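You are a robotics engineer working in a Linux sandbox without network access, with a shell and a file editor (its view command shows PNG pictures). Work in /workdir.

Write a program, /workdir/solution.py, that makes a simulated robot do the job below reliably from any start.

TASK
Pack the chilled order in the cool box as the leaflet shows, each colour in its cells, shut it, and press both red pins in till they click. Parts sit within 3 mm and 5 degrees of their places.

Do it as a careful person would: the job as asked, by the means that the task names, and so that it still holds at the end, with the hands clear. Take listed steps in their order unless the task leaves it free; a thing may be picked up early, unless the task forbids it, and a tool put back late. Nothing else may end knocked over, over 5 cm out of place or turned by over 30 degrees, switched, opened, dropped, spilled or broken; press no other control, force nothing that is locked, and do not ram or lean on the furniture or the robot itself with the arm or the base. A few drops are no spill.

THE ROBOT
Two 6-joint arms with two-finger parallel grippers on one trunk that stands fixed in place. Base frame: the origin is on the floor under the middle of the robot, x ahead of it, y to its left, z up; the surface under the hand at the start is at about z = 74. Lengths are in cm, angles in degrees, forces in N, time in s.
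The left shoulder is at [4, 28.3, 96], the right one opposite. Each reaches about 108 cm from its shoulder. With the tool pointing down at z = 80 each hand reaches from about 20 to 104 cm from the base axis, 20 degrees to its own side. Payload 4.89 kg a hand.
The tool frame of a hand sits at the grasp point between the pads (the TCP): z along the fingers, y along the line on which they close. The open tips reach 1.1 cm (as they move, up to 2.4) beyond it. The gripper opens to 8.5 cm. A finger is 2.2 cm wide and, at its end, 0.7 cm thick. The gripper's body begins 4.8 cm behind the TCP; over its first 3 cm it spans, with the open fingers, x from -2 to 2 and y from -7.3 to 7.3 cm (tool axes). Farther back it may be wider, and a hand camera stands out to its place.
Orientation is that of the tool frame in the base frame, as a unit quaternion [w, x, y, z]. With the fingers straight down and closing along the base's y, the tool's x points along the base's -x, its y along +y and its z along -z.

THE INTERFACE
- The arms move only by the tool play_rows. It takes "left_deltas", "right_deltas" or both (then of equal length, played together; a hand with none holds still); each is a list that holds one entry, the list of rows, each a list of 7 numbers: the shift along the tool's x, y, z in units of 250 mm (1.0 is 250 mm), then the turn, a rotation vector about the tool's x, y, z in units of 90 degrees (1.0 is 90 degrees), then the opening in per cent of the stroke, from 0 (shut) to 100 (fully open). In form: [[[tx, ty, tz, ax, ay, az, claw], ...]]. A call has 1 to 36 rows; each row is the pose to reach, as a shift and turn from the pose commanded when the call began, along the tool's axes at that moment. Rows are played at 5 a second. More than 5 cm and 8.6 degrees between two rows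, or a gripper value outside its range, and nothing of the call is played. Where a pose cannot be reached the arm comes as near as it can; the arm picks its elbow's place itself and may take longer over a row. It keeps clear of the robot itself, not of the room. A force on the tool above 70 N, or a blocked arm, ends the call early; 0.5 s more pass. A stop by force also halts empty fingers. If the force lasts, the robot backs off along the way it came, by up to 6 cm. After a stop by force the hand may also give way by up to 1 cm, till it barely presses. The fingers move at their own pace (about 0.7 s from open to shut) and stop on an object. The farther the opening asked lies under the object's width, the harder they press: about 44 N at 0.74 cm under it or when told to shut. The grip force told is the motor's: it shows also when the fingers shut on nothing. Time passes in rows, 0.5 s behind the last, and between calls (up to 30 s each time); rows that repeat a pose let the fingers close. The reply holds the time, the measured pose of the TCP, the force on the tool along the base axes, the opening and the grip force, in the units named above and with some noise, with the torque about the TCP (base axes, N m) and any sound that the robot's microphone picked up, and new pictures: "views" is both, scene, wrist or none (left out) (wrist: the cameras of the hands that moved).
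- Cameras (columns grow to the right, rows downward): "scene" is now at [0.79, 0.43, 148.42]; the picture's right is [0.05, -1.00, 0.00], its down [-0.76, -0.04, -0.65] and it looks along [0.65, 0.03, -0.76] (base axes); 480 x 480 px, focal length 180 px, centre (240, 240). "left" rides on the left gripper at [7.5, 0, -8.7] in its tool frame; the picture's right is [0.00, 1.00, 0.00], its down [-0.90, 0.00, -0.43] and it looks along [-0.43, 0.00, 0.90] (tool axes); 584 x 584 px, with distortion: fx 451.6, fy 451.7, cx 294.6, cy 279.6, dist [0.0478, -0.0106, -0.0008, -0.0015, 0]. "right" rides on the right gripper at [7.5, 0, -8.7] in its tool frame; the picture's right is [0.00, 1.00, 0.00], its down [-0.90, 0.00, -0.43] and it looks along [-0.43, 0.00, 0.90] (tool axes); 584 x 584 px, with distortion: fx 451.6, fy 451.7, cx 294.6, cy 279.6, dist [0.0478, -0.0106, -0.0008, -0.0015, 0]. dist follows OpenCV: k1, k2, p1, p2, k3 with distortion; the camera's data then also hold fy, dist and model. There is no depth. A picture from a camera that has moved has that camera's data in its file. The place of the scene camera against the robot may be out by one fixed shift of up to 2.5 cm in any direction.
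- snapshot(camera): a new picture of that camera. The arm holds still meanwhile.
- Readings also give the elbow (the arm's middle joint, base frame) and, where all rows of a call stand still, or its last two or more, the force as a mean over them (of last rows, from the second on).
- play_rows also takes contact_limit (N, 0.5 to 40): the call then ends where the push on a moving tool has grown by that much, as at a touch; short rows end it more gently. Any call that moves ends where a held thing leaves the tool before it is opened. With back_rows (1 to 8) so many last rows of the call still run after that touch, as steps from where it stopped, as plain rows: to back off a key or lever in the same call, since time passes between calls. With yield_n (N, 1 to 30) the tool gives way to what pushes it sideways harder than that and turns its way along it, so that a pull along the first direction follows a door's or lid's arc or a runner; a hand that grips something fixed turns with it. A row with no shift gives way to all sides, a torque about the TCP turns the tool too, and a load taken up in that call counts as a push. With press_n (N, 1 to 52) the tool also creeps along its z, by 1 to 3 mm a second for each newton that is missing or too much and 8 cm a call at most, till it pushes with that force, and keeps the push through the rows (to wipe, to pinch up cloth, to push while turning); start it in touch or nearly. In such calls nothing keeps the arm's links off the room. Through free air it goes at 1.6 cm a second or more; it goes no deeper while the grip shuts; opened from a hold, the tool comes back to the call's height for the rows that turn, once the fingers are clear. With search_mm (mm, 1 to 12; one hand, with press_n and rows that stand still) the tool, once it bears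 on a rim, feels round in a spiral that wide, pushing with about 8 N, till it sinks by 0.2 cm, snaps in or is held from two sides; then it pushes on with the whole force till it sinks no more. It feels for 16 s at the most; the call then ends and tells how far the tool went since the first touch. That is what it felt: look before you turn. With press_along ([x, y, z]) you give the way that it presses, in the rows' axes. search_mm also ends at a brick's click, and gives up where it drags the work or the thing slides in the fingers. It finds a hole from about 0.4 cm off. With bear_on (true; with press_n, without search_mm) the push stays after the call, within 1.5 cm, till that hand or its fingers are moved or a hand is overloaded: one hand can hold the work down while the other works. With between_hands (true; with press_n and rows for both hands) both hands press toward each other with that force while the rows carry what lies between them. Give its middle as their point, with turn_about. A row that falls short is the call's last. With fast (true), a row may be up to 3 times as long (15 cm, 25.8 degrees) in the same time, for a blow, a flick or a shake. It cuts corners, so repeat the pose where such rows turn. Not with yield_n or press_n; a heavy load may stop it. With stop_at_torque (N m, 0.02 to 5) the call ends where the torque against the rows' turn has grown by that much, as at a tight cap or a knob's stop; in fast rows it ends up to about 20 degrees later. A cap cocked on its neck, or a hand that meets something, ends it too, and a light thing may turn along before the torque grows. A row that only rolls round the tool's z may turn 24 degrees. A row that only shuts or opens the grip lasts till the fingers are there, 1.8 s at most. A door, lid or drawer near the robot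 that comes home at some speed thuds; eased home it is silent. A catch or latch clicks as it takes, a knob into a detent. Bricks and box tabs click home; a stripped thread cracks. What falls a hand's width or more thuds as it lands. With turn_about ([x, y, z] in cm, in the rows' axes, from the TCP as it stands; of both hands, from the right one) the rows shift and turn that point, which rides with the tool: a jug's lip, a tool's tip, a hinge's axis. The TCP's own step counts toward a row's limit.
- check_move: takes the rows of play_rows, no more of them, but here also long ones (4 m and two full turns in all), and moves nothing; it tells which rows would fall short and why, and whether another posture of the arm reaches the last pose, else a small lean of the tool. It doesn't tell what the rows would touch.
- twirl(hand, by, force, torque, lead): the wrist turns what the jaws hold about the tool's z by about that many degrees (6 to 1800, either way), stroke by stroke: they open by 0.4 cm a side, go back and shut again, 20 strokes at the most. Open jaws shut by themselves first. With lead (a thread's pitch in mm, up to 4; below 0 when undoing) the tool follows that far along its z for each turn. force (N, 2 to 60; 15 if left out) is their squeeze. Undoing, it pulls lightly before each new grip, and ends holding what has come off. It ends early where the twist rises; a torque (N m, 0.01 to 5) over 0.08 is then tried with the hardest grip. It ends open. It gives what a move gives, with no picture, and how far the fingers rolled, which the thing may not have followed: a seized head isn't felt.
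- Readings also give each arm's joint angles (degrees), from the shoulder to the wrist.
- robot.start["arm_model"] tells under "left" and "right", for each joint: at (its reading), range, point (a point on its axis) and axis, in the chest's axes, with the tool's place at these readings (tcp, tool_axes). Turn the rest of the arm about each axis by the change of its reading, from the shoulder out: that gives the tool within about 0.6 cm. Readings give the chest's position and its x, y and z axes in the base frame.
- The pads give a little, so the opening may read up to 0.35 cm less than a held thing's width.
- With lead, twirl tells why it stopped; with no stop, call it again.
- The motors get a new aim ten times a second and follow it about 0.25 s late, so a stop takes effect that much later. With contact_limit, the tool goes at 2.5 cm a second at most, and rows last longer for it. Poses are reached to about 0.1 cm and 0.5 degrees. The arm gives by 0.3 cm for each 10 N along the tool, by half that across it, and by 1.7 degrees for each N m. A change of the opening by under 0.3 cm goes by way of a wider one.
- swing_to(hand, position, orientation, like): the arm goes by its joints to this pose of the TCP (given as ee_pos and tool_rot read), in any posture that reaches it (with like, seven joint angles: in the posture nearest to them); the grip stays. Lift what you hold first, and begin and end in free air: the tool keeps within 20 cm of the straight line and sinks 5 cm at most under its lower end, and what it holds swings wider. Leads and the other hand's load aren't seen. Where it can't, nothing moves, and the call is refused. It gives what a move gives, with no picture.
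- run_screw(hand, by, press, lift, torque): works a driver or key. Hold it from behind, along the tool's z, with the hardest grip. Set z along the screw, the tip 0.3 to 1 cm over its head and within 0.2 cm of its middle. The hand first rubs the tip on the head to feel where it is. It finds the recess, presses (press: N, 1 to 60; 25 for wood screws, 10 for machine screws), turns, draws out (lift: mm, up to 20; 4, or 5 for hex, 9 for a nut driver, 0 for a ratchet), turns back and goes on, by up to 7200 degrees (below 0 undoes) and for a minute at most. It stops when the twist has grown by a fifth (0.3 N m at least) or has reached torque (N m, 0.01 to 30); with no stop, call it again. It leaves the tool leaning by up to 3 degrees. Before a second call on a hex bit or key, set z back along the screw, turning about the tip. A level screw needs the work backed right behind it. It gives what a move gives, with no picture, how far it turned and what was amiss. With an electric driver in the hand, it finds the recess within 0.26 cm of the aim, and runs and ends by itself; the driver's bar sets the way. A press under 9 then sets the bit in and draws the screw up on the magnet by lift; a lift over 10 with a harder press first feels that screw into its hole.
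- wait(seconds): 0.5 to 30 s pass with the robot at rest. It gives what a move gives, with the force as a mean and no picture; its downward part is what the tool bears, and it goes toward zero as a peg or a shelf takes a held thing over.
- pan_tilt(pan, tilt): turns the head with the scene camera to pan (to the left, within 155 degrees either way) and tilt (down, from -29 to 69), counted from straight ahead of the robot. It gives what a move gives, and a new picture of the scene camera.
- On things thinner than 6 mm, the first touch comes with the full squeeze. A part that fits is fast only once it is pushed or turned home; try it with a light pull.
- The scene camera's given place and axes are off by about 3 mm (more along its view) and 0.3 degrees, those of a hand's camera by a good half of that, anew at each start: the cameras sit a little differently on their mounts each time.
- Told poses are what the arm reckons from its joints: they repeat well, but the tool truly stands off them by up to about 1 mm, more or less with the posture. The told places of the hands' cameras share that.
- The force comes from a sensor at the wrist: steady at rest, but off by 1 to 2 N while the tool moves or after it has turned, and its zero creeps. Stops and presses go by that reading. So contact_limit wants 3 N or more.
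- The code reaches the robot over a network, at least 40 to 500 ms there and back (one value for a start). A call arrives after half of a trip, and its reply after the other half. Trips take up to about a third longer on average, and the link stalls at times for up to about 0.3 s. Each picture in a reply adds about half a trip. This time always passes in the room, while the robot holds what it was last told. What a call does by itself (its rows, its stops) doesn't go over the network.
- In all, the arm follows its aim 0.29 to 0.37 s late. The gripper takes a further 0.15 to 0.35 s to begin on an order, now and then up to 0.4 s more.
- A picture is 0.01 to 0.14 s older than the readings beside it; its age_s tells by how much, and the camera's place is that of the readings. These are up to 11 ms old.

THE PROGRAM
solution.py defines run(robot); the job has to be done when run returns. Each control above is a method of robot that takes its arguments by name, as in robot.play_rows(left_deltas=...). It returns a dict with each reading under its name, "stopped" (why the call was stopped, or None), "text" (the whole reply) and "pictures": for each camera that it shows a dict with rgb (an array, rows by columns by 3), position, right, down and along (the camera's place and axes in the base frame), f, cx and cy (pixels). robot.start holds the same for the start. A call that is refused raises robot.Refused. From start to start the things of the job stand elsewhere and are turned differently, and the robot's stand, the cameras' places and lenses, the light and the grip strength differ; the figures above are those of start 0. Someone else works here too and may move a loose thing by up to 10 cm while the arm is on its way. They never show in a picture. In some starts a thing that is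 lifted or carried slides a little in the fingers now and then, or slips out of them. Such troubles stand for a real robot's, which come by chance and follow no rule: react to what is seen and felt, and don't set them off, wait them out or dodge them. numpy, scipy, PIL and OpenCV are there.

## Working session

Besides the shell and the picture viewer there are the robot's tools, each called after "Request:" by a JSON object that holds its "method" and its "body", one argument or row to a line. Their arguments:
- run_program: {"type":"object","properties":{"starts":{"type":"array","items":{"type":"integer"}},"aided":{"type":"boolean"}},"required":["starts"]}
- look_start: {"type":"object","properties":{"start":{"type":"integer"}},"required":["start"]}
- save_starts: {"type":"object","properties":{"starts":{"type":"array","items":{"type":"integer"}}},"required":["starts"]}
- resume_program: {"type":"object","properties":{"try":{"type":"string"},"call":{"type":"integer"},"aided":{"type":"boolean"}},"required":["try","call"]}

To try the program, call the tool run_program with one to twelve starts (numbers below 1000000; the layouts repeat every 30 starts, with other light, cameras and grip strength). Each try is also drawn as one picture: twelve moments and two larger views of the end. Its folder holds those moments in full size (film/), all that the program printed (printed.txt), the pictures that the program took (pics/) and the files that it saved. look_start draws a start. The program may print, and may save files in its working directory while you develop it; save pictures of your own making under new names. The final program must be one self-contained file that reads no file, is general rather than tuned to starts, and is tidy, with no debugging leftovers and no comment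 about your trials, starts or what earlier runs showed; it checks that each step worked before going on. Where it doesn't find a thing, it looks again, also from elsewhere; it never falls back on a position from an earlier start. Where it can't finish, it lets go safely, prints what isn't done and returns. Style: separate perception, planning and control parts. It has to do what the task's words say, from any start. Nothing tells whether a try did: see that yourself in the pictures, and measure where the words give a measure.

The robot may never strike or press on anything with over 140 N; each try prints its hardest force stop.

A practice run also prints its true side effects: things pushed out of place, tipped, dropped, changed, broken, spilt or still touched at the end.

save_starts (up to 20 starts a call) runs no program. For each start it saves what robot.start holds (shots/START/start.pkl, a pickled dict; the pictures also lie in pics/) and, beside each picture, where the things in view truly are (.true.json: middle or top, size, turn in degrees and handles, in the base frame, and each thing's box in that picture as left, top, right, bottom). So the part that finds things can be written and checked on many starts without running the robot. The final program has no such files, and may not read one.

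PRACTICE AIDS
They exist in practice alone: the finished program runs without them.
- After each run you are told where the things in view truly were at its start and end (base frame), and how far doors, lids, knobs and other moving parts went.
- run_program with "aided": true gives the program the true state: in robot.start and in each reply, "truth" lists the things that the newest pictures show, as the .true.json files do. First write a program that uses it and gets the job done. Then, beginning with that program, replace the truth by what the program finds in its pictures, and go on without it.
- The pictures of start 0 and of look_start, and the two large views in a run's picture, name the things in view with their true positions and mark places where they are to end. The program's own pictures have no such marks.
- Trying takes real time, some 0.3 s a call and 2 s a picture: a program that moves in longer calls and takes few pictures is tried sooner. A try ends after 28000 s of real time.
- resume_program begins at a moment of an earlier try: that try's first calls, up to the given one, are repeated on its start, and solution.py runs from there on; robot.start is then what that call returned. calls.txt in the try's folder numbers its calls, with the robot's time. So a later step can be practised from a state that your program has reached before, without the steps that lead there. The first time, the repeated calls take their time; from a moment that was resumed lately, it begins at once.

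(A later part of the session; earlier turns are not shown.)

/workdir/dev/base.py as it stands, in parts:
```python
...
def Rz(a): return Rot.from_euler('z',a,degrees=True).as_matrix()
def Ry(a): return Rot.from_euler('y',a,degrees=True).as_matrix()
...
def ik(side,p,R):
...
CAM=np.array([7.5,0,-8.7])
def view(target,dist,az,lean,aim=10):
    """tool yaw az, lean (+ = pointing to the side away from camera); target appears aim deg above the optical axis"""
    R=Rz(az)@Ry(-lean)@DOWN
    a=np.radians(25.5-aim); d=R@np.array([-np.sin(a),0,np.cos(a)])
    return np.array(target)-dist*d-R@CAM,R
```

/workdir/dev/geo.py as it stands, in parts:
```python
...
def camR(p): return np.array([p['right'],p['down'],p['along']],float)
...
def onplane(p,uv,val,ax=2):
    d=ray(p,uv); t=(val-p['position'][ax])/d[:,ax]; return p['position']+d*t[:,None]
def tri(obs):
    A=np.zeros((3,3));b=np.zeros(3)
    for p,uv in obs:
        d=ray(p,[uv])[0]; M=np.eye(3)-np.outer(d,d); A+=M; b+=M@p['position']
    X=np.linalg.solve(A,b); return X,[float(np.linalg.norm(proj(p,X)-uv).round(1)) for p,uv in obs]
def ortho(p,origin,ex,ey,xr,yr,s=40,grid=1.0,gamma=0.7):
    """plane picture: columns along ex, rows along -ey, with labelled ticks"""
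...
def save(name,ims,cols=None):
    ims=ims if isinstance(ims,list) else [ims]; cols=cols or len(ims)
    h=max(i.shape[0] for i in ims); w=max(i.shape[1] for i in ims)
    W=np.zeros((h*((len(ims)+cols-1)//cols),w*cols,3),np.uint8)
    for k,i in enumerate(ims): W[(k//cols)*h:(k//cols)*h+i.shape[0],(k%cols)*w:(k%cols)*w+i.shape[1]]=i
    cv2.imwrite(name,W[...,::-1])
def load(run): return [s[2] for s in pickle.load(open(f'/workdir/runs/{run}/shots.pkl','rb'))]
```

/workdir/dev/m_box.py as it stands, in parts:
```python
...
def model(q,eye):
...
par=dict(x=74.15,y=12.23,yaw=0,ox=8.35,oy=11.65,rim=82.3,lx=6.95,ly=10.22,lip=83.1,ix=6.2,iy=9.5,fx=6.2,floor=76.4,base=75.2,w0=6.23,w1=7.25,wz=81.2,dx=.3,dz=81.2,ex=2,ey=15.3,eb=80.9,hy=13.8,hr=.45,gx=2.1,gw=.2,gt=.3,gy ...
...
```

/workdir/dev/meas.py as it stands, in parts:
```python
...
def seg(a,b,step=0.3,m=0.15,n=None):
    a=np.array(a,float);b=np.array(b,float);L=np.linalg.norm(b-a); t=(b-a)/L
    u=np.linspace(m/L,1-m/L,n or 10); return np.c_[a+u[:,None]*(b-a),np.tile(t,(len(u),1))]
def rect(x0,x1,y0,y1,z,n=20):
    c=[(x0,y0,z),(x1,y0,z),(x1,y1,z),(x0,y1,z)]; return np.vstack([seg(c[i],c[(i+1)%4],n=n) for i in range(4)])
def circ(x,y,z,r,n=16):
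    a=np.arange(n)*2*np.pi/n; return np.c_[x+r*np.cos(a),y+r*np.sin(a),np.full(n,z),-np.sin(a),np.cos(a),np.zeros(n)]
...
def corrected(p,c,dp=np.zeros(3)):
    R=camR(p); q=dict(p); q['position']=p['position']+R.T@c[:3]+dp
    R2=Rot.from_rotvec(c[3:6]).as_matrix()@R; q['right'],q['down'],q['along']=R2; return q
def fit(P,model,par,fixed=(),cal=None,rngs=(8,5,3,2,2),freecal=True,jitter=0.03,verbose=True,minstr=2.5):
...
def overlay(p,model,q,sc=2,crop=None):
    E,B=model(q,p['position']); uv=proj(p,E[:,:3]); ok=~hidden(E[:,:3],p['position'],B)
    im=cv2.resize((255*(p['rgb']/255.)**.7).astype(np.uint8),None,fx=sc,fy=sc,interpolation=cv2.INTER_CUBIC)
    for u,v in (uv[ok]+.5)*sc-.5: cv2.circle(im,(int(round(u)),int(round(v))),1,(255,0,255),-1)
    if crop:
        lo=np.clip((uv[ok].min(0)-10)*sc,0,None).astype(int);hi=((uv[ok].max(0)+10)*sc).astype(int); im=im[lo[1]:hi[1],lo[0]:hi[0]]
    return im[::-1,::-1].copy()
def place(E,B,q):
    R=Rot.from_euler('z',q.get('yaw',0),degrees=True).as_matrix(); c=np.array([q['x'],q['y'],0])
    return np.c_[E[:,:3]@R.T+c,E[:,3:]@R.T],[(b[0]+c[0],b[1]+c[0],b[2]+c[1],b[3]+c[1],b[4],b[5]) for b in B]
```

View /workdir/tmp/m.png

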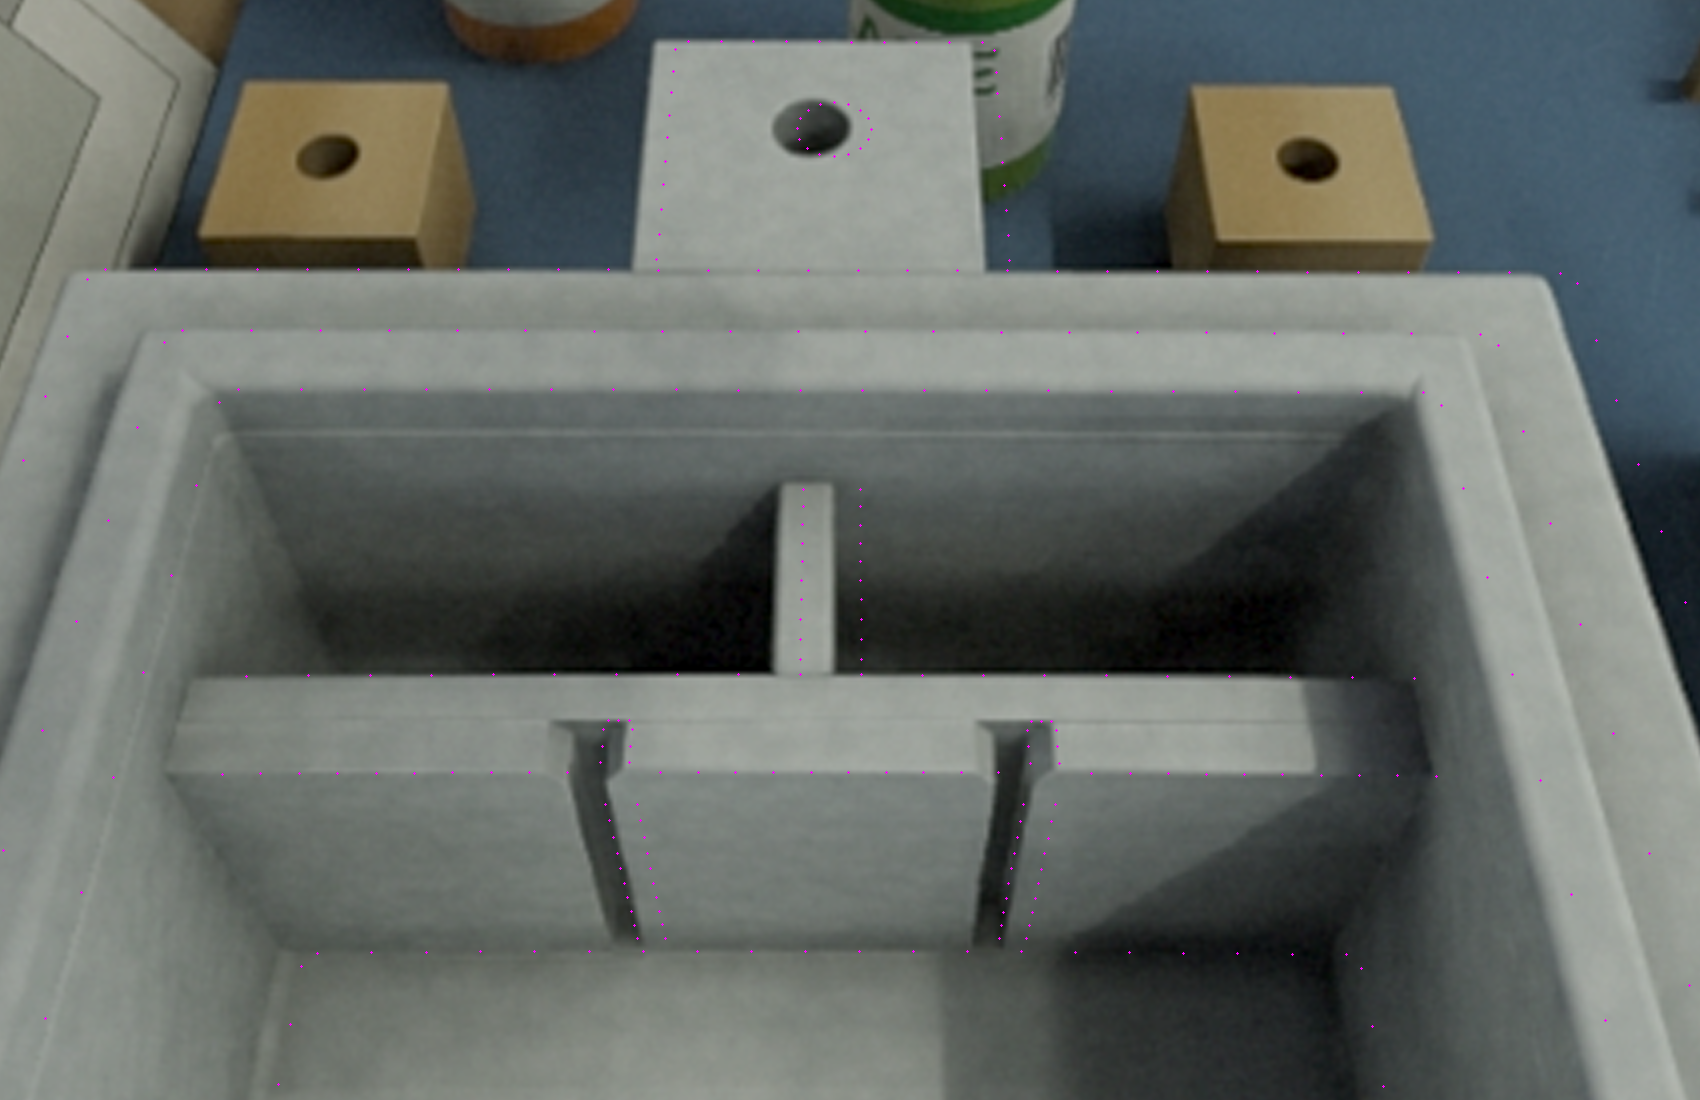

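```bash
cd /workdir/dev; cat > m_box2.py <<'E'
exec(open('m_box.py').read().split('q,Q,cal=fit')[0])
def coarse(q,eye):
    g=type('o',(),q); E=[rect(-g.ox,g.ox,-g.oy,g.oy,g.rim,30)]
    for s in(1,-1):
        E+=[circ(0,s*g.hy,g.rim,g.hr),seg((-g.ex,s*g.ey,g.rim),(g.ex,s*g.ey,g.rim))]
        for t in(1,-1): E+=[seg((t*g.dx,s*g.w1,g.dz),(t*g.dx,s*g.iy,g.dz)),seg((t*g.ex,s*g.oy,g.rim),(t*g.ex,s*g.ey,g.rim),n=20)]
    return place(np.vstack(E),[],q)[0],model(q,eye)[1]
par.update(rim=82.4,lip=83.2,wz=81.4,dz=81.4,floor=76.4,w0=6.17,w1=7.2,gw=.17,gt=.3,gy=6.7)
for i,p in enumerate(P):
    q,Q,c=fit([p],coarse,par,fixed=[k for k in par if k not in('x','y','yaw')],rngs=(12,10,8,5,3),freecal=False,jitter=1e-3,verbose=False)
    print(i,np.round([q['x'],q['y'],q['yaw']],2),p['right'],p['along'],p['age_s'])
q,Q,cal=fit(P,coarse,par,fixed=[k for k in par if k not in('x','y','yaw','rim')],rngs=(12,10,8,5,3),jitter=.05)
for k in('lip','wz','dz','floor'): par[k]+=q['rim']-par['rim']
par.update({k:q[k] for k in('x','y','yaw','rim')})
q,Q,cal=fit(P,model,par,fixed=['base'],cal=cal,rngs=(4,3,2,2,2),jitter=.05)
pickle.dump((q,cal),open('/workdir/tmp/boxfit.pkl','wb'))
save('/workdir/tmp/m.png',[overlay(Q[12],model,q,4)[1000:2000,400:1900]])
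E
python3 m_box2.py
```

```text
0 [74.18 12.31 -0.15] [-0.  1. -0.] [ 0.18 -0.   -0.98] 0.026
1 [74.27 12.32 -0.12] [ 0.  1. -0.] [ 0.58 -0.   -0.82] 0.025
2 [74.48 12.33 -0.16] [0.76 0.65 0.  ] [ 0.28 -0.33 -0.9 ] 0.02
3 [74.61 12.23 -0.23] [ 1.  0. -0.] [ 0.   -0.17 -0.98] 0.03
4 [74.61 11.96 -0.2 ] [ 0.77 -0.64  0.01] [-0.27 -0.33 -0.9 ] 0.044
5 [74.52 11.73 -0.16] [-0.01 -1.   -0.  ] [-0.18  0.01 -0.98] 0.02
6 [74.64 12.16 -0.18] [ 1.  0. -0.] [-0.   -0.43 -0.9 ] 0.033
7 [74.24 12.32 -0.12] [ 0.  1. -0.] [ 0.43 -0.   -0.9 ] 0.038
8 [74.02 12.03 -0.15] [-0.87  0.5  -0.01] [ 0.14  0.23 -0.96] 0.047
9 [74.06 11.89 -0.16] [-1.  0.  0.] [-0.    0.18 -0.98] 0.02
10 [74.13 12.28 -0.17] [-0.  1. -0.] [ 0.18 -0.   -0.98] 0.043
11 [74.16 12.29 -0.07] [-0.  1.  0.] [ 0.19  0.   -0.98] 0.046
12 [74.62 12.09 -0.21] [ 1. -0. -0.] [-0.   -0.65 -0.76] 0.034
13 [74.55 12.14 -0.09] [ 1.  0. -0.] [ 0.   -0.43 -0.9 ] 0.033
{'x': 74.334, 'y': 12.02, 'yaw': -0.118, 'ox': 8.35, 'oy': 11.65, 'rim': 82.393, 'lx': 6.95, 'ly': 10.22, 'lip': 83.2, 'ix': 6.2, 'iy': 9.5, 'fx': 6.2, 'floor': 76.4, 'base': 75.2, 'w0': 6.17, 'w1': 7.2, 'wz': 81.4, 'dx': 0.3, 'dz': 81.4, 'ex': 2.0, 'ey': 15.3, 'eb': 80.9, 'hy': 13.8, 'hr': 0.45, 'gx': 2.1, 'gw': 0.17, 'gt': 0.3, 'gy': 6.7} 
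cal [-0.21  0.12 -0.01] [0.02 0.12 0.06] med res 0.26 jit 0.025
{'x': 74.33, 'y': 12.03, 'yaw': -0.068, 'ox': 8.32, 'oy': 11.613, 'rim': 82.573, 'lx': 6.919, 'ly': 10.193, 'lip': 83.319, 'ix': 6.184, 'iy': 9.447, 'fx': 6.157, 'floor': 76.67, 'base': 75.2, 'w0': 6.141, 'w1': 7.151, 'wz': 81.64, 'dx': 0.307, 'dz': 81.647, 'ex': 2.006, 'ey': 15.321, 'eb': 81.874, 'hy': 13.81, 'hr': 0.45, 'gx': 2.093, 'gw': 0.171, 'gt': 0.371, 'gy': 6.663} 
cal [-0.21  0.17 -0.12] [0.05 0.12 0.11] med res 0.25 jit 0.013
```

```bash
cd /workdir/dev; cat > m_lid.py <<'E'
from meas import *
A=load('004_start0'); _,cal=pickle.load(open('/workdir/tmp/boxfit.pkl','rb'))
P=A[18:24]
def model(q,eye):
    g=type('o',(),q)
    E=[rect(-g.oy,g.oy,-g.ox,g.ox,g.top,30),rect(-g.hl,g.hl,-g.hw,g.hw,g.ht),rect(-g.oy,g.oy,-g.ox,g.ox,g.base,20)]
    B=[(-g.oy,g.oy,-g.ox,g.ox,75.2,g.top),(-g.hl,g.hl,-g.hw,g.hw,75.2,g.ht),(-g.ey,g.ey,-g.ex,g.ex,75.2,g.et)]
    for s in(1,-1):
        E+=[circ(s*g.hy,0,g.et,g.hr),seg((s*g.ey,-g.ex,g.et),(s*g.ey,g.ex,g.et))]
        for t in(1,-1): E+=[seg((s*g.oy,t*g.ex,g.et),(s*g.ey,t*g.ex,g.et))]
    return place(np.vstack(E),B,q)
par=dict(x=55.7,y=37.1,yaw=0,ox=8.35,oy=11.65,top=80.4,hl=4,hw=.9,ht=82.4,base=75.2,ey=15.3,ex=2,et=76.6,hy=13.8,hr=.45)
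q,Q,_=fit(P,model,par,cal=cal,freecal=False,rngs=(14,12,10,8,5,3,2,2),jitter=.02)
ims=[overlay(Q[3],model,q,1.5,crop=1)]
S=[corrected(p,cal) for p in A[14:18]]
ims+=[ortho(S[0],[55.15,0,0],[0,-1,0],[0,0,1],(-28,-13),(74.5,81),s=56),ortho(S[1],[55.15,0,0],[0,-1,0],[0,0,1],(-11.5,3.5),(74.5,81),s=56)]
T=corrected(A[6],cal)
ims+=[ortho(corrected(A[2],cal),[0,0,78],[0,-1,0],[1,0,0],(-3,5),(64,84),s=22).transpose(1,0,2)]
save('/workdir/tmp/m.png',ims,2)
E
python3 m_lid.py
```

```text
{'x': 55.733, 'y': 37.132, 'yaw': -0.488, 'ox': 8.31, 'oy': 11.593, 'top': 80.24, 'hl': 4.944, 'hw': 1.163, 'ht': 82.129, 'base': 75.284, 'ey': 15.252, 'ex': 1.997, 'et': 76.532, 'hy': 13.765, 'hr': 0.432} 
cal [-0.21  0.17 -0.12] [0.05 0.12 0.11] med res 0.25 jit 0.007
```

View /workdir/tmp/m.png

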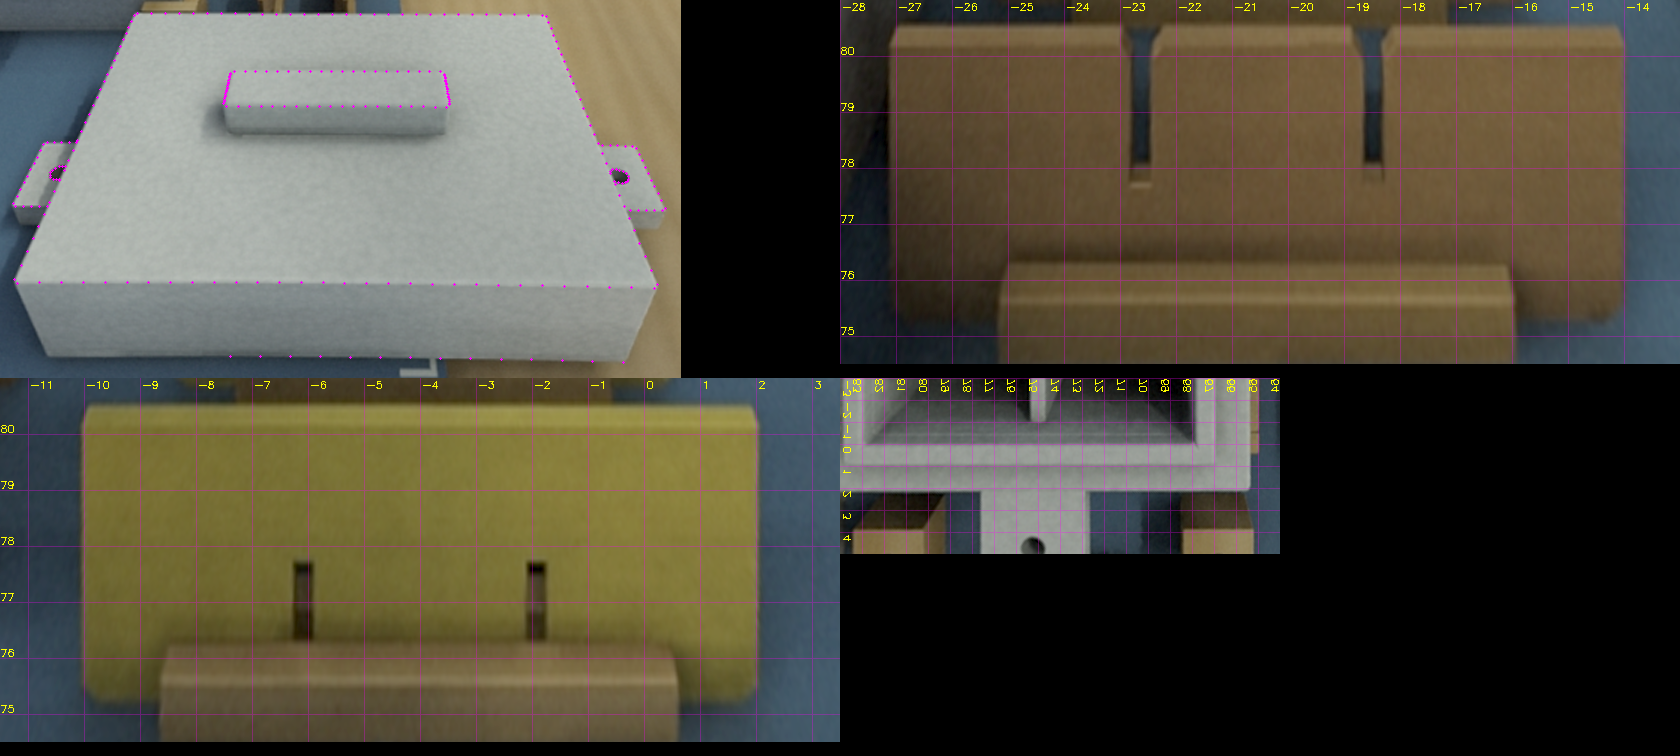

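```bash
cd /workdir/dev; cat > m_it.py <<'E'
exec(open('m_box2.py').read().split('for i,p in enumerate(P)')[0])
A=load('004_start0'); B3=load('003_start0')
q0,calL=pickle.load(open('/workdir/tmp/boxfit.pkl','rb'))
q0=dict(q0); q0.update(x=74.3,y=12.0,yaw=0)
P=[B3[i] for i in(5,6,7,10)]+[A[i] for i in(25,33,35,37)]
q,Q,cal=fit(P,coarse,q0,fixed=list(q0),rngs=(12,10,8,5,3,2),jitter=.03)
pickle.dump(cal,open('/workdir/tmp/calR.pkl','wb'))
C=lambda p:corrected(p,cal)
def side(p,c,xr,zr,s):
    d=np.array(c[:2])-p['position'][:2]; d/=np.linalg.norm(d); return ortho(p,[c[0],c[1],c[2]],[d[1],-d[0],0],[0,0,1],xr,zr,s=s)
ims=[side(C(A[31]),[63.8,-19.7,75.2],(-3,3),(-1.5,10),60),side(C(A[31]),[45.8-1.05,-14.4,74],(-4,4),(-1.5,10),60),
 ortho(C(A[27]),[55.8,-39.7,75.75],[1,0,0],[0,-1,0],(-3,3),(-5.5,6),s=60)]
# pins
ims+=[ortho(C(A[24]),[70,-31,76],[1,0,0],[0,1,0],(-3,3),(-3,4),s=60),side(C(A[30]),[46.7,-28.9,74],(-3,3),(-1.5,6),60)]
print('pin2 top',tri([(C(A[29]),(583-(763-467)/.8,583-(741-467)/.8)),(C(A[30]),(583-(1224-934)/.8,583-(719-467)/.8))]))
save('/workdir/tmp/m.png',[np.hstack([np.pad(i,((0,700-i.shape[0]),(0,4),(0,0))) for i in ims])])
E
python3 m_it.py
```

```text
{'x': 74.3, 'y': 12.0, 'yaw': 0.0, 'ox': 8.32, 'oy': 11.613, 'rim': 82.573, 'lx': 6.919, 'ly': 10.193, 'lip': 83.319, 'ix': 6.184, 'iy': 9.447, 'fx': 6.157, 'floor': 76.67, 'base': 75.2, 'w0': 6.141, 'w1': 7.151, 'wz': 81.64, 'dx': 0.307, 'dz': 81.647, 'ex': 2.006, 'ey': 15.321, 'eb': 81.874, 'hy': 13.81, 'hr': 0.45, 'gx': 2.093, 'gw': 0.171, 'gt': 0.371, 'gy': 6.663} 
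cal [-0.05  0.06 -0.09] [-0.13 -0.03 -0.04] med res 0.28 jit 0.019
pin2 top (array([ 49.49, -31.4 ,  78.26]), [0.3, 0.4])
```

View /workdir/tmp/m.png

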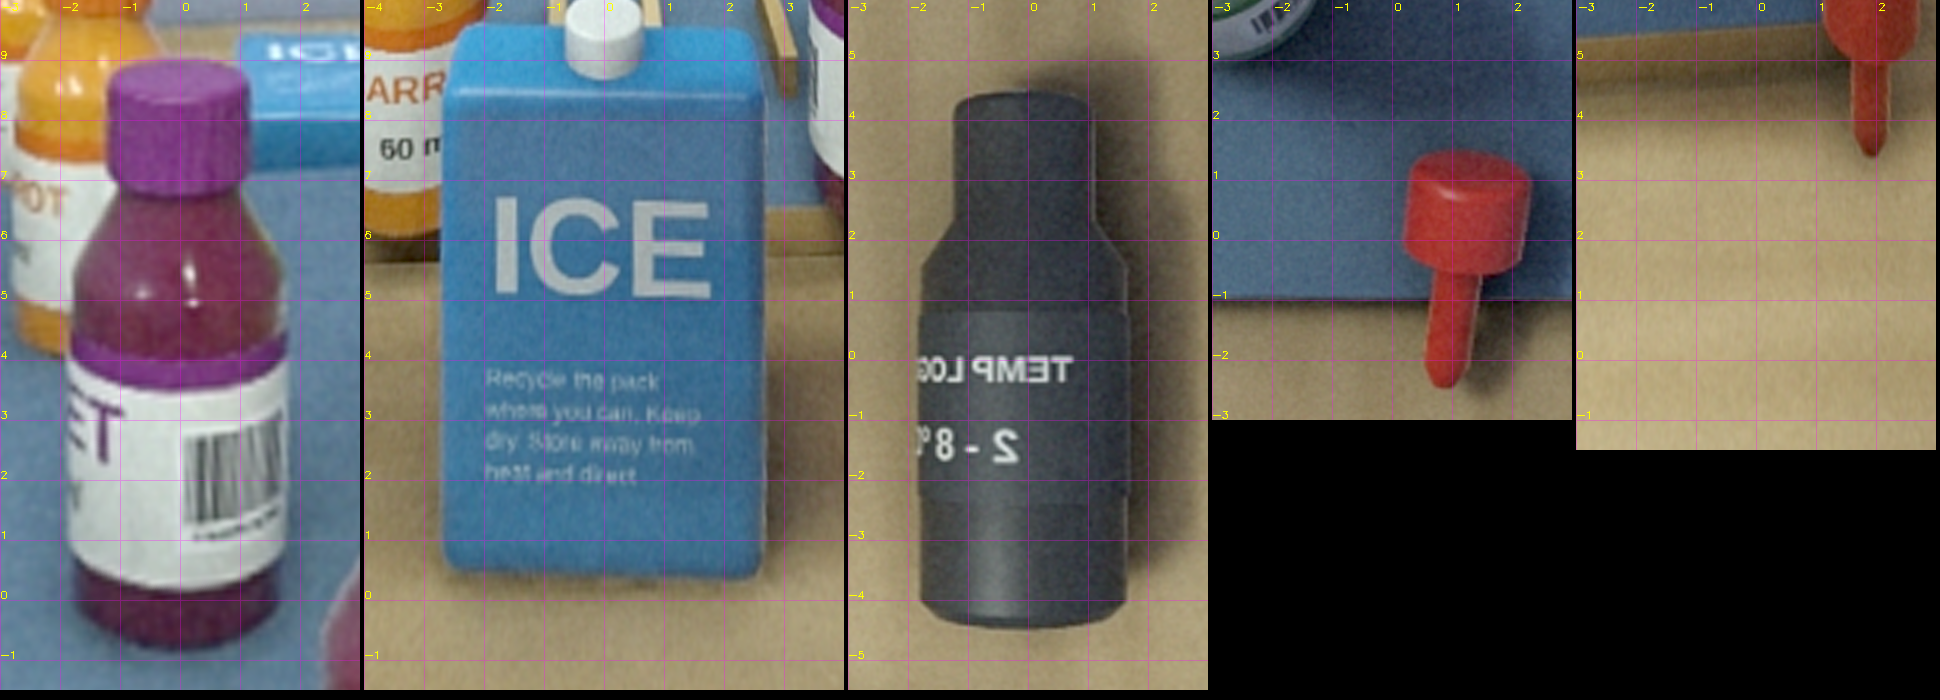

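```bash
cd /workdir/dev; cat > m_rev.py <<'E'
from meas import *
A=load('004_start0'); B3=load('003_start0'); cal=pickle.load(open('/workdir/tmp/calR.pkl','rb'))
def rev(o,ax,prof,rings,eye):
    ax=np.array(ax,float);o=np.array(o,float); e=eye-o; h=e@ax; u=e-h*ax; d=np.linalg.norm(u); u/=d; v=np.cross(ax,u); E=[]
    for (r0,z0),(r1,z1) in prof:
        k=(r1-r0)/(z1-z0); c=np.clip((r0+k*(h-z0))/d,-1,1); s=np.sqrt(1-c*c)
        for t in(1,-1):
            w=c*u+t*s*v; E.append(seg(o+z0*ax+r0*w,o+z1*ax+r1*w,m=.1,n=8))
    for r,z,far in rings:
        a=np.linspace(-1.1,1.1,9)+(np.pi if far else 0); w=np.cos(a)[:,None]*u+np.sin(a)[:,None]*v
        E.append(np.c_[o+z*ax+r*w,np.cross(ax,w)])
    return np.vstack(E),[]
def bottle(q,eye):
    g=type('o',(),q)
    return rev([g.x,g.y,g.z],[0,0,1],[((g.r,.5),(g.r,g.zs)),((g.r,g.zs),(g.rn,g.zn)),((g.rc,g.zc+.1),(g.rc,g.top-.2))],[(g.rc-.05,g.top-.03,1),(g.rb,0,0),(g.r,g.l0,0),(g.r,g.l1,0),(g.rc,g.zc,0)],eye)
bottle.view=1
par=dict(x=63.8,y=-19.7,z=75.2,r=1.77,zs=5.6,rn=1.1,zn=7.1,rc=1.2,zc=7.3,top=8.8,rb=1.55,l0=.9,l1=4.2)
ims=[]
q,Q,_=fit([A[i] for i in(25,31,33,35,37)]+[B3[8],B3[9]],bottle,par,fixed=['z','zn'],cal=cal,freecal=False,rngs=(5,4,3,2,2)); ims.append(overlay(Q[3],bottle,q,4,1))
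def logger(q,eye):
    g=type('o',(),q); ax=np.array([np.cos(g.a),np.sin(g.a),0])
    return rev([g.x,g.y,g.z],ax,[((g.r,.5),(g.r,g.zs)),((g.r,g.zs),(g.rn,g.zn)),((g.rn,g.zn),(g.rn,g.top-.2))],[(g.rn-.1,g.top,0),(g.rb,0,0)],eye)
logger.view=1
par=dict(x=55.7,y=-35.4,z=75.73,a=-np.pi/2,r=1.73,zs=5.8,rn=1.18,zn=6.7,top=8.6,rb=1.45)
q,Q,_=fit([A[i] for i in(27,28,30)],logger,par,cal=cal,freecal=False,rngs=(5,4,3,2,2)); ims.append(overlay(Q[0],logger,q,4,1))
def pin(q,eye):
    g=type('o',(),q)
    return rev([g.x,g.y,g.z],[0,0,1],[((g.rt,0),(g.r,g.zt)),((g.r,g.zt),(g.r,1.6)),((g.rc,g.zc),(g.rc,g.top-.15))],[(g.rc-.05,g.top-.03,1),(g.rc,g.zc,0),(g.rt,0,0)],eye)
pin.view=1
par=dict(x=49.49,y=-31.4,z=74,rt=.22,r=.4,zt=.45,rc=1.,zc=2.7,top=4.26)
q,Q,_=fit([A[i] for i in(30,31)],pin,par,fixed=['z'],cal=cal,freecal=False,rngs=(4,3,2,2)); ims.append(overlay(Q[0],pin,q,8,1))
def pin2(q,eye):
    g=type('o',(),q); ax=np.array([np.cos(g.a)*np.cos(g.e),np.sin(g.a)*np.cos(g.e),np.sin(g.e)])
    return rev([g.x,g.y,g.z],ax,[((g.rt,0),(g.r,g.zt)),((g.r,g.zt),(g.r,2)),((g.rc,g.zc),(g.rc,g.top-.15))],[(g.rc-.05,g.top-.03,int((eye-[g.x,g.y,g.z])@ax>4)),(g.rc,g.zc,0)],eye)
pin2.view=1
X,e=tri([(corrected(A[24],cal),(583-273/.8,583-289/.8)),(corrected(A[25],cal),(583-(718-467)/.8,583-343/.8))]); print(X,e)
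par=dict(x=X[0],y=X[1],z=X[2],a=1.45,e=.45,rt=.22,r=.4,zt=.45,rc=1.,zc=2.7,top=4.26)
q,Q,_=fit([A[i] for i in(24,25,26,27,28)],pin2,par,cal=cal,freecal=False,rngs=(8,6,4,3,2,2)); ims.append(overlay(Q[1],pin2,q,6,1))
def ice(q,eye):
    g=type('o',(),q); R=Rot.from_euler('z',g.yaw,degrees=True).as_matrix(); o=np.array([g.x,g.y,74]); E=[]
    e=(eye-o)@R; lo=np.array([-g.t+g.rr,-g.w+g.rr,g.rr]); hi=np.array([g.t-g.rr,g.w-g.rr,g.h-g.rr])
    for k in range(3):
        i,j=(k+1)%3,(k+2)%3
        for si in(0,1):
            for sj in(0,1):
                a=lo.copy();a[i]=(lo,hi)[si][i];a[j]=(lo,hi)[sj][j];b=a.copy();b[k]=hi[k]
                d=e-a; n=np.zeros(3); n[i],n[j]=d[j],-d[i]; n/=np.linalg.norm(n)
                if n[i]*(2*si-1)<0: n=-n
                s=seg(a+g.rr*n,b+g.rr*n)
                if n[j]*(2*sj-1)<0: s[:,:3]+=[0,0,-500]
                E.append(np.c_[s[:,:3]@R.T+o,s[:,3:]@R.T])
    E.append(rev(o,[0,0,1],[((g.rc,g.h),(g.rc,g.top))],[(g.rc,g.top,1),(g.rc,g.h,0)],eye)[0])
    return np.vstack(E),[(0,200,-200,200,0,73)]
ice.view=1
par=dict(x=47.8,y=5.6,yaw=44,t=1.05,w=2.8,h=8.4,rr=.3,rc=.65,top=9.1)
q,Q,_=fit([A[i] for i in(32,33,34,37)]+[B3[7]],ice,par,cal=cal,freecal=False,rngs=(4,3,2,2)); ims.append(overlay(Q[1],ice,q,3,1))
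save('/workdir/tmp/m.png',[np.hstack([np.pad(i,((0,760-i.shape[0]),(0,4),(0,0))) for i in ims])])
C=lambda p:corrected(p,cal)
print('holder',tri([(C(A[34]),(583-(1230-934)/.8,583-(1000-934)/.8)),(C(A[35]),(583-(1550-1401)/.8,583-(1174-934)/.8))]))
print('holders on plane',onplane(C(B3[10]),[(583-(1609-1284)/1.1,583-(1007-642)/1.1),(583-(1608-1284)/1.1,583-(853-642)/1.1)],78.2))
save('/workdir/tmp/m2.png',[ortho(C(A[37]),[0,0,76.2],[0,-1,0],[1,0,0],(-18,36),(46,86),s=26,grid=2)])
E
python3 m_rev.py
```

```text
{'x': 63.806, 'y': -19.663, 'z': 75.2, 'r': 1.783, 'zs': 5.481, 'rn': 0.844, 'zn': 7.1, 'rc': 1.2, 'zc': 7.196, 'top': 8.761, 'rb': 1.548, 'l0': 1.142, 'l1': 4.247} 
cal [-0.05  0.06 -0.09] [-0.13 -0.03 -0.04] med res 0.47 jit 0.015
{'x': 55.747, 'y': -35.446, 'z': 75.709, 'a': -1.569, 'r': 1.745, 'zs': 5.747, 'rn': 1.186, 'zn': 6.578, 'top': 8.498, 'rb': 1.409} 
cal [-0.05  0.06 -0.09] [-0.13 -0.03 -0.04] med res 0.25 jit 0.01
{'x': 49.86, 'y': -31.486, 'z': 74.0, 'rt': 0.268, 'r': 0.353, 'zt': 0.369, 'rc': 0.981, 'zc': 2.594, 'top': 3.954} 
cal [-0.05  0.06 -0.09] [-0.13 -0.03 -0.04] med res 0.24 jit 0.006
[ 70.99 -33.49  75.29] [1.1, 1.2]
{'x': 70.966, 'y': -33.422, 'z': 74.632, 'a': 1.468, 'e': 0.463, 'rt': 0.231, 'r': 0.42, 'zt': 0.452, 'rc': 1.008, 'zc': 2.66, 'top': 4.066} 
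cal [-0.05  0.06 -0.09] [-0.13 -0.03 -0.04] med res 0.27 jit 0.013
{'x': 47.795, 'y': 5.566, 'yaw': 43.812, 't': 1.051, 'w': 2.788, 'h': 8.359, 'rr': 0.482, 'rc': 0.692, 'top': 8.982} 
cal [-0.05  0.06 -0.09] [-0.13 -0.03 -0.04] med res 0.25 jit 0.024
holder (array([66.94, -5.52, 78.04]), [2.5, 1.9])
holders on plane [[66.71 -5.55 78.2 ]
 [81.67 -5.53 78.2 ]]
```

View /workdir/tmp/m.png

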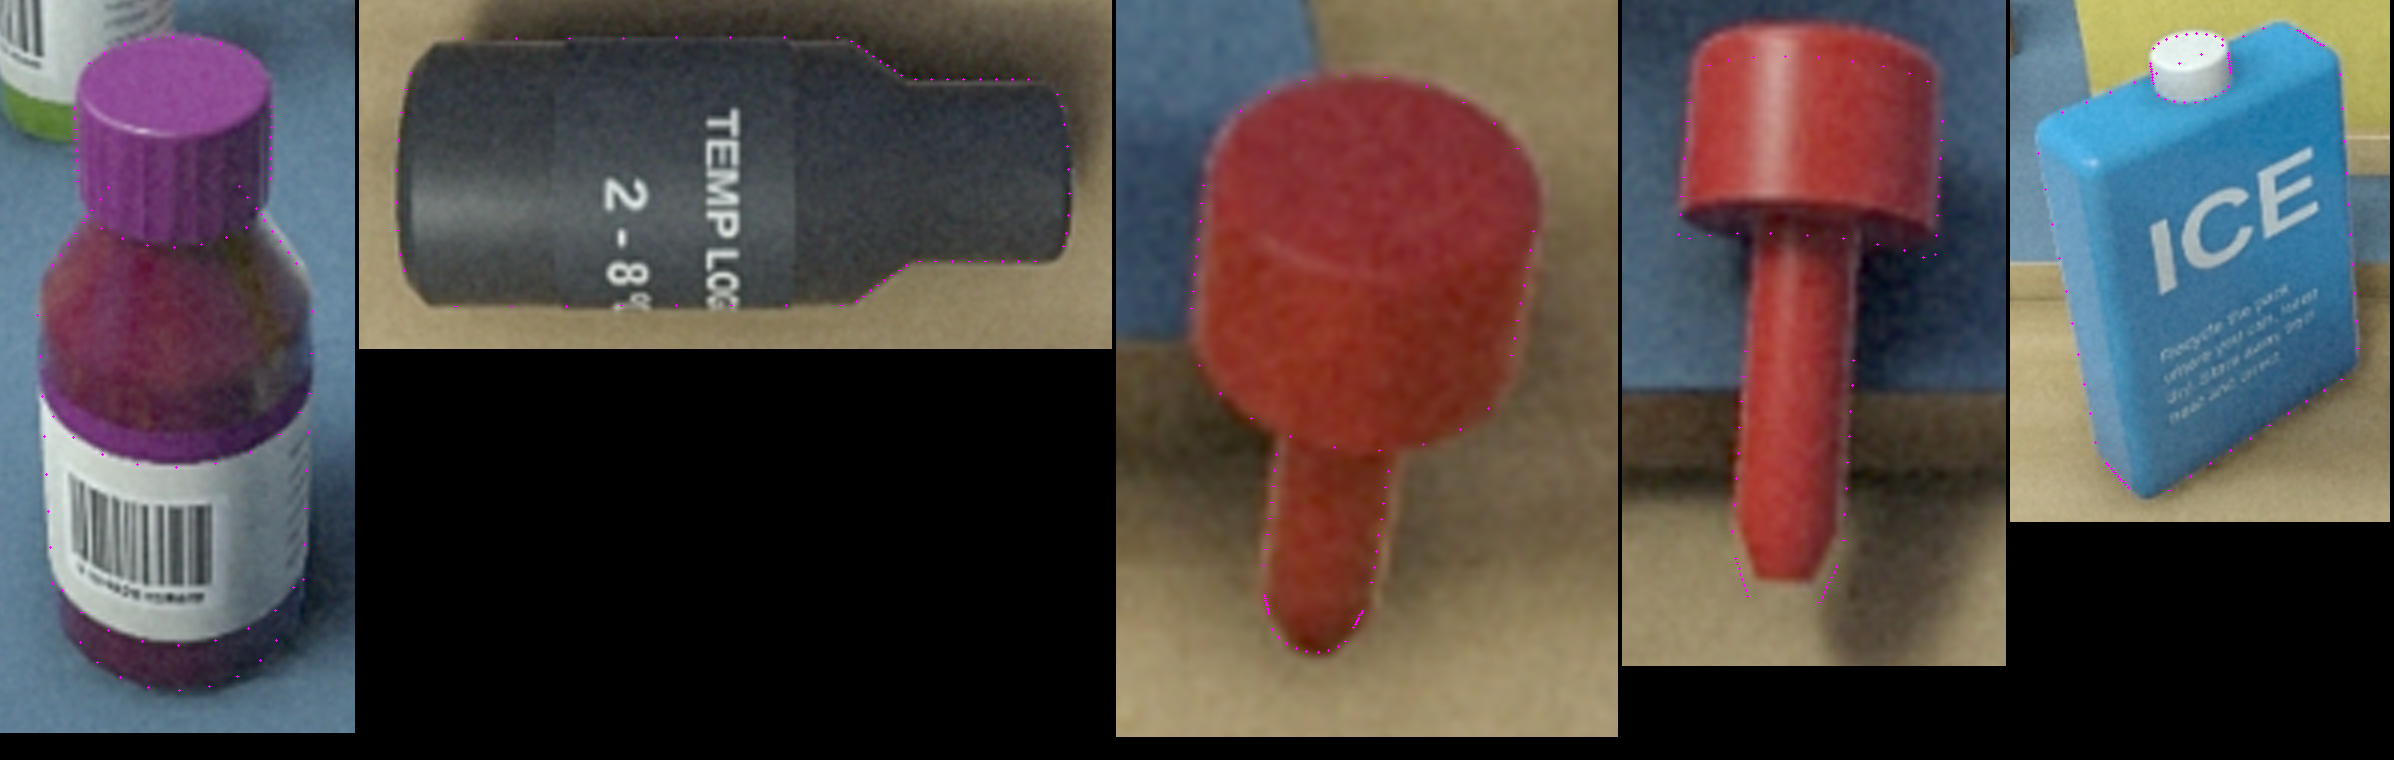

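View /workdir/tmp/m2.png

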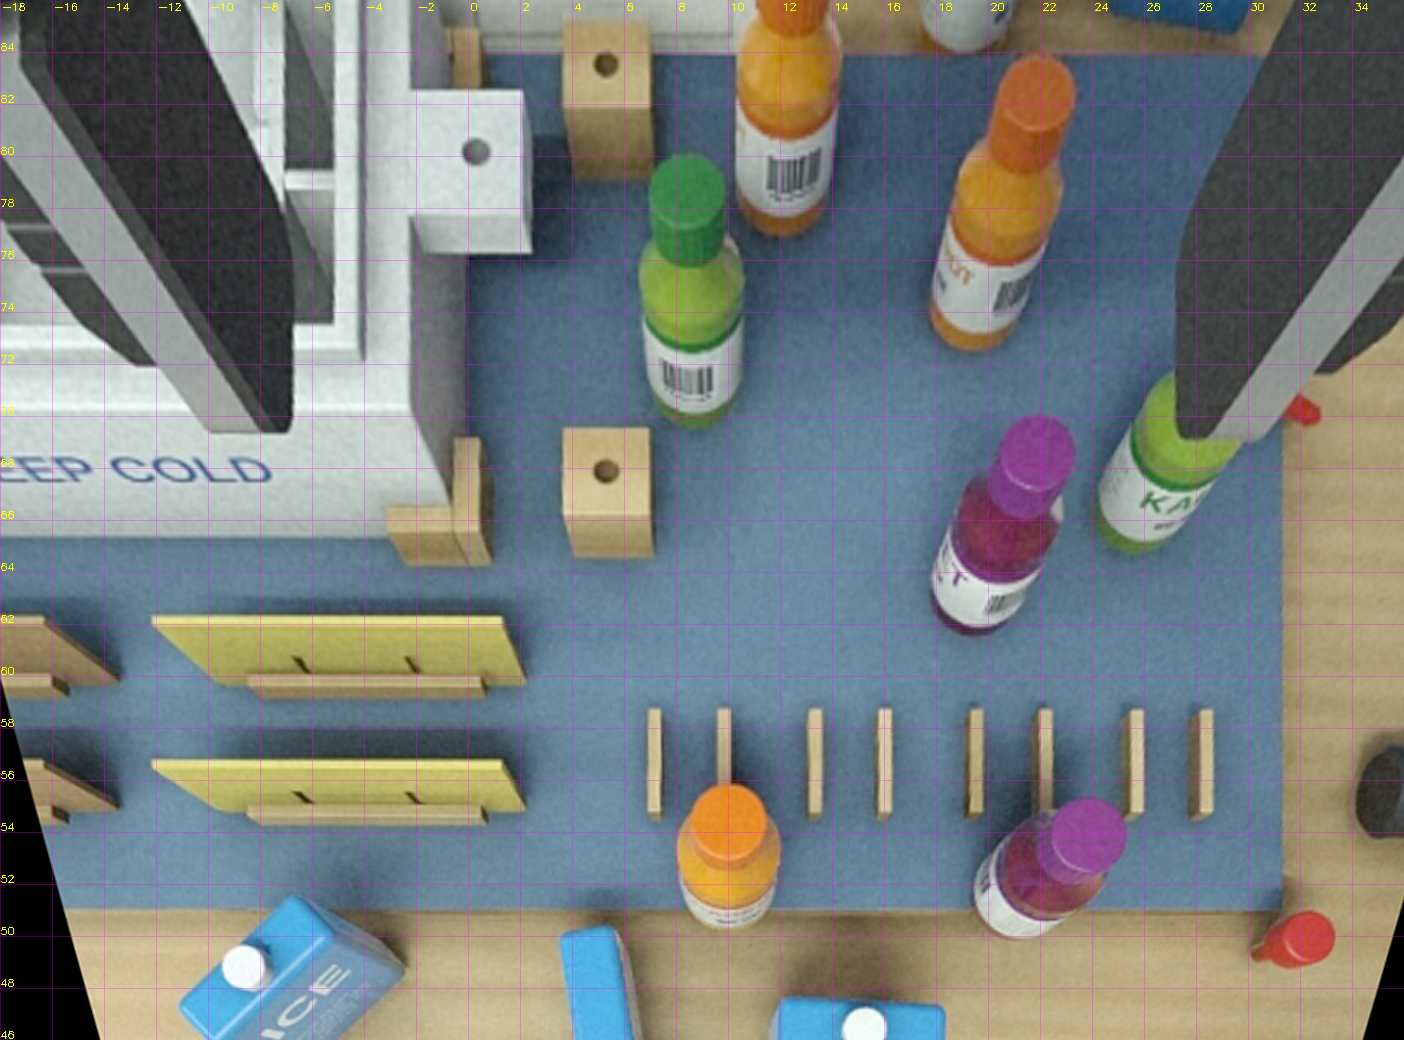

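```bash
cd /workdir/dev; cat > m_room.py <<'E'
from meas import *
from base import *
A=load('004_start0'); B3=load('003_start0'); calR=pickle.load(open('/workdir/tmp/calR.pkl','rb')); _,calL=pickle.load(open('/workdir/tmp/boxfit.pkl','rb'))
Rc=np.array([[0,1,0],[-.9026,0,-.4305],[-.4305,0,.9026]])
def toolpose(p):
    R=camR(p).T@Rc; return p['position']-R@CAM,R
for i in(27,28,29):
    p,R=toolpose(A[i]); q=ik('right',p,R); Rp=Rz(q[0]); up=np.array([0,0,1.])
    el=Rp@(42.5*Ry(q[1])@up)+[6,-42,96]; w=el+Rp@(39.2*Ry(q[1]+q[2])@up)
    print(i,p,q,'elbow',el,'wrist',w)
p,R=view([56,-39.7,76],24,90,20); q=ik('right',p,R); Rp=Rz(q[0]); el=Rp@(42.5*Ry(q[1])@up)+[6,-42,96]; print('target',p,q,el,el+Rp@(39.2*Ry(q[1]+q[2])@up))
L=lambda i:corrected(A[i],calL)
r=lambda u,v,s=1:(583-u/s,583-v/s)
print('upright at mid beam',tri([(L(36),r(277,334,.75)),(L(21),r(958-584,645-584))]))
save('/workdir/tmp/m.png',[ortho(L(36),[0,-62,0],[-1,0,0],[0,0,1],(-110,0),(65,150),s=8,grid=5),ortho(L(21),[0,-62,0],[-1,0,0],[0,0,1],(-110,0),(65,150),s=8,grid=5)])
E
python3 m_room.py
```

```text
27 [ 60.71 -39.6   89.81] [-10.56  22.03  98.07 105.3   92.4  -10.29] elbow [ 21.67 -44.92 135.4 ] wrist [ 55.01 -51.14 115.74]
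28 [ 60.   -38.76  89.67] [-11.6   20.3  100.92 107.51  88.51 -30.27] elbow [ 20.44 -44.96 135.86] wrist [ 53.28 -51.7  115.54]
29 [ 52.66 -27.92  86.78] [  0.74  16.98 110.59 112.48  89.83   0.8 ] elbow [ 18.41 -41.84 136.65] wrist [ 49.48 -41.44 112.75]
target [ 56.   -43.61  89.93] [ -26.43   10.74  116.07  117.61   72.17 -117.88] [ 13.09 -45.53 137.76] [ 41.2  -59.5  114.27]
upright at mid beam (array([ 36.43, -52.02,  89.6 ]), [3.4, 2.8])
```

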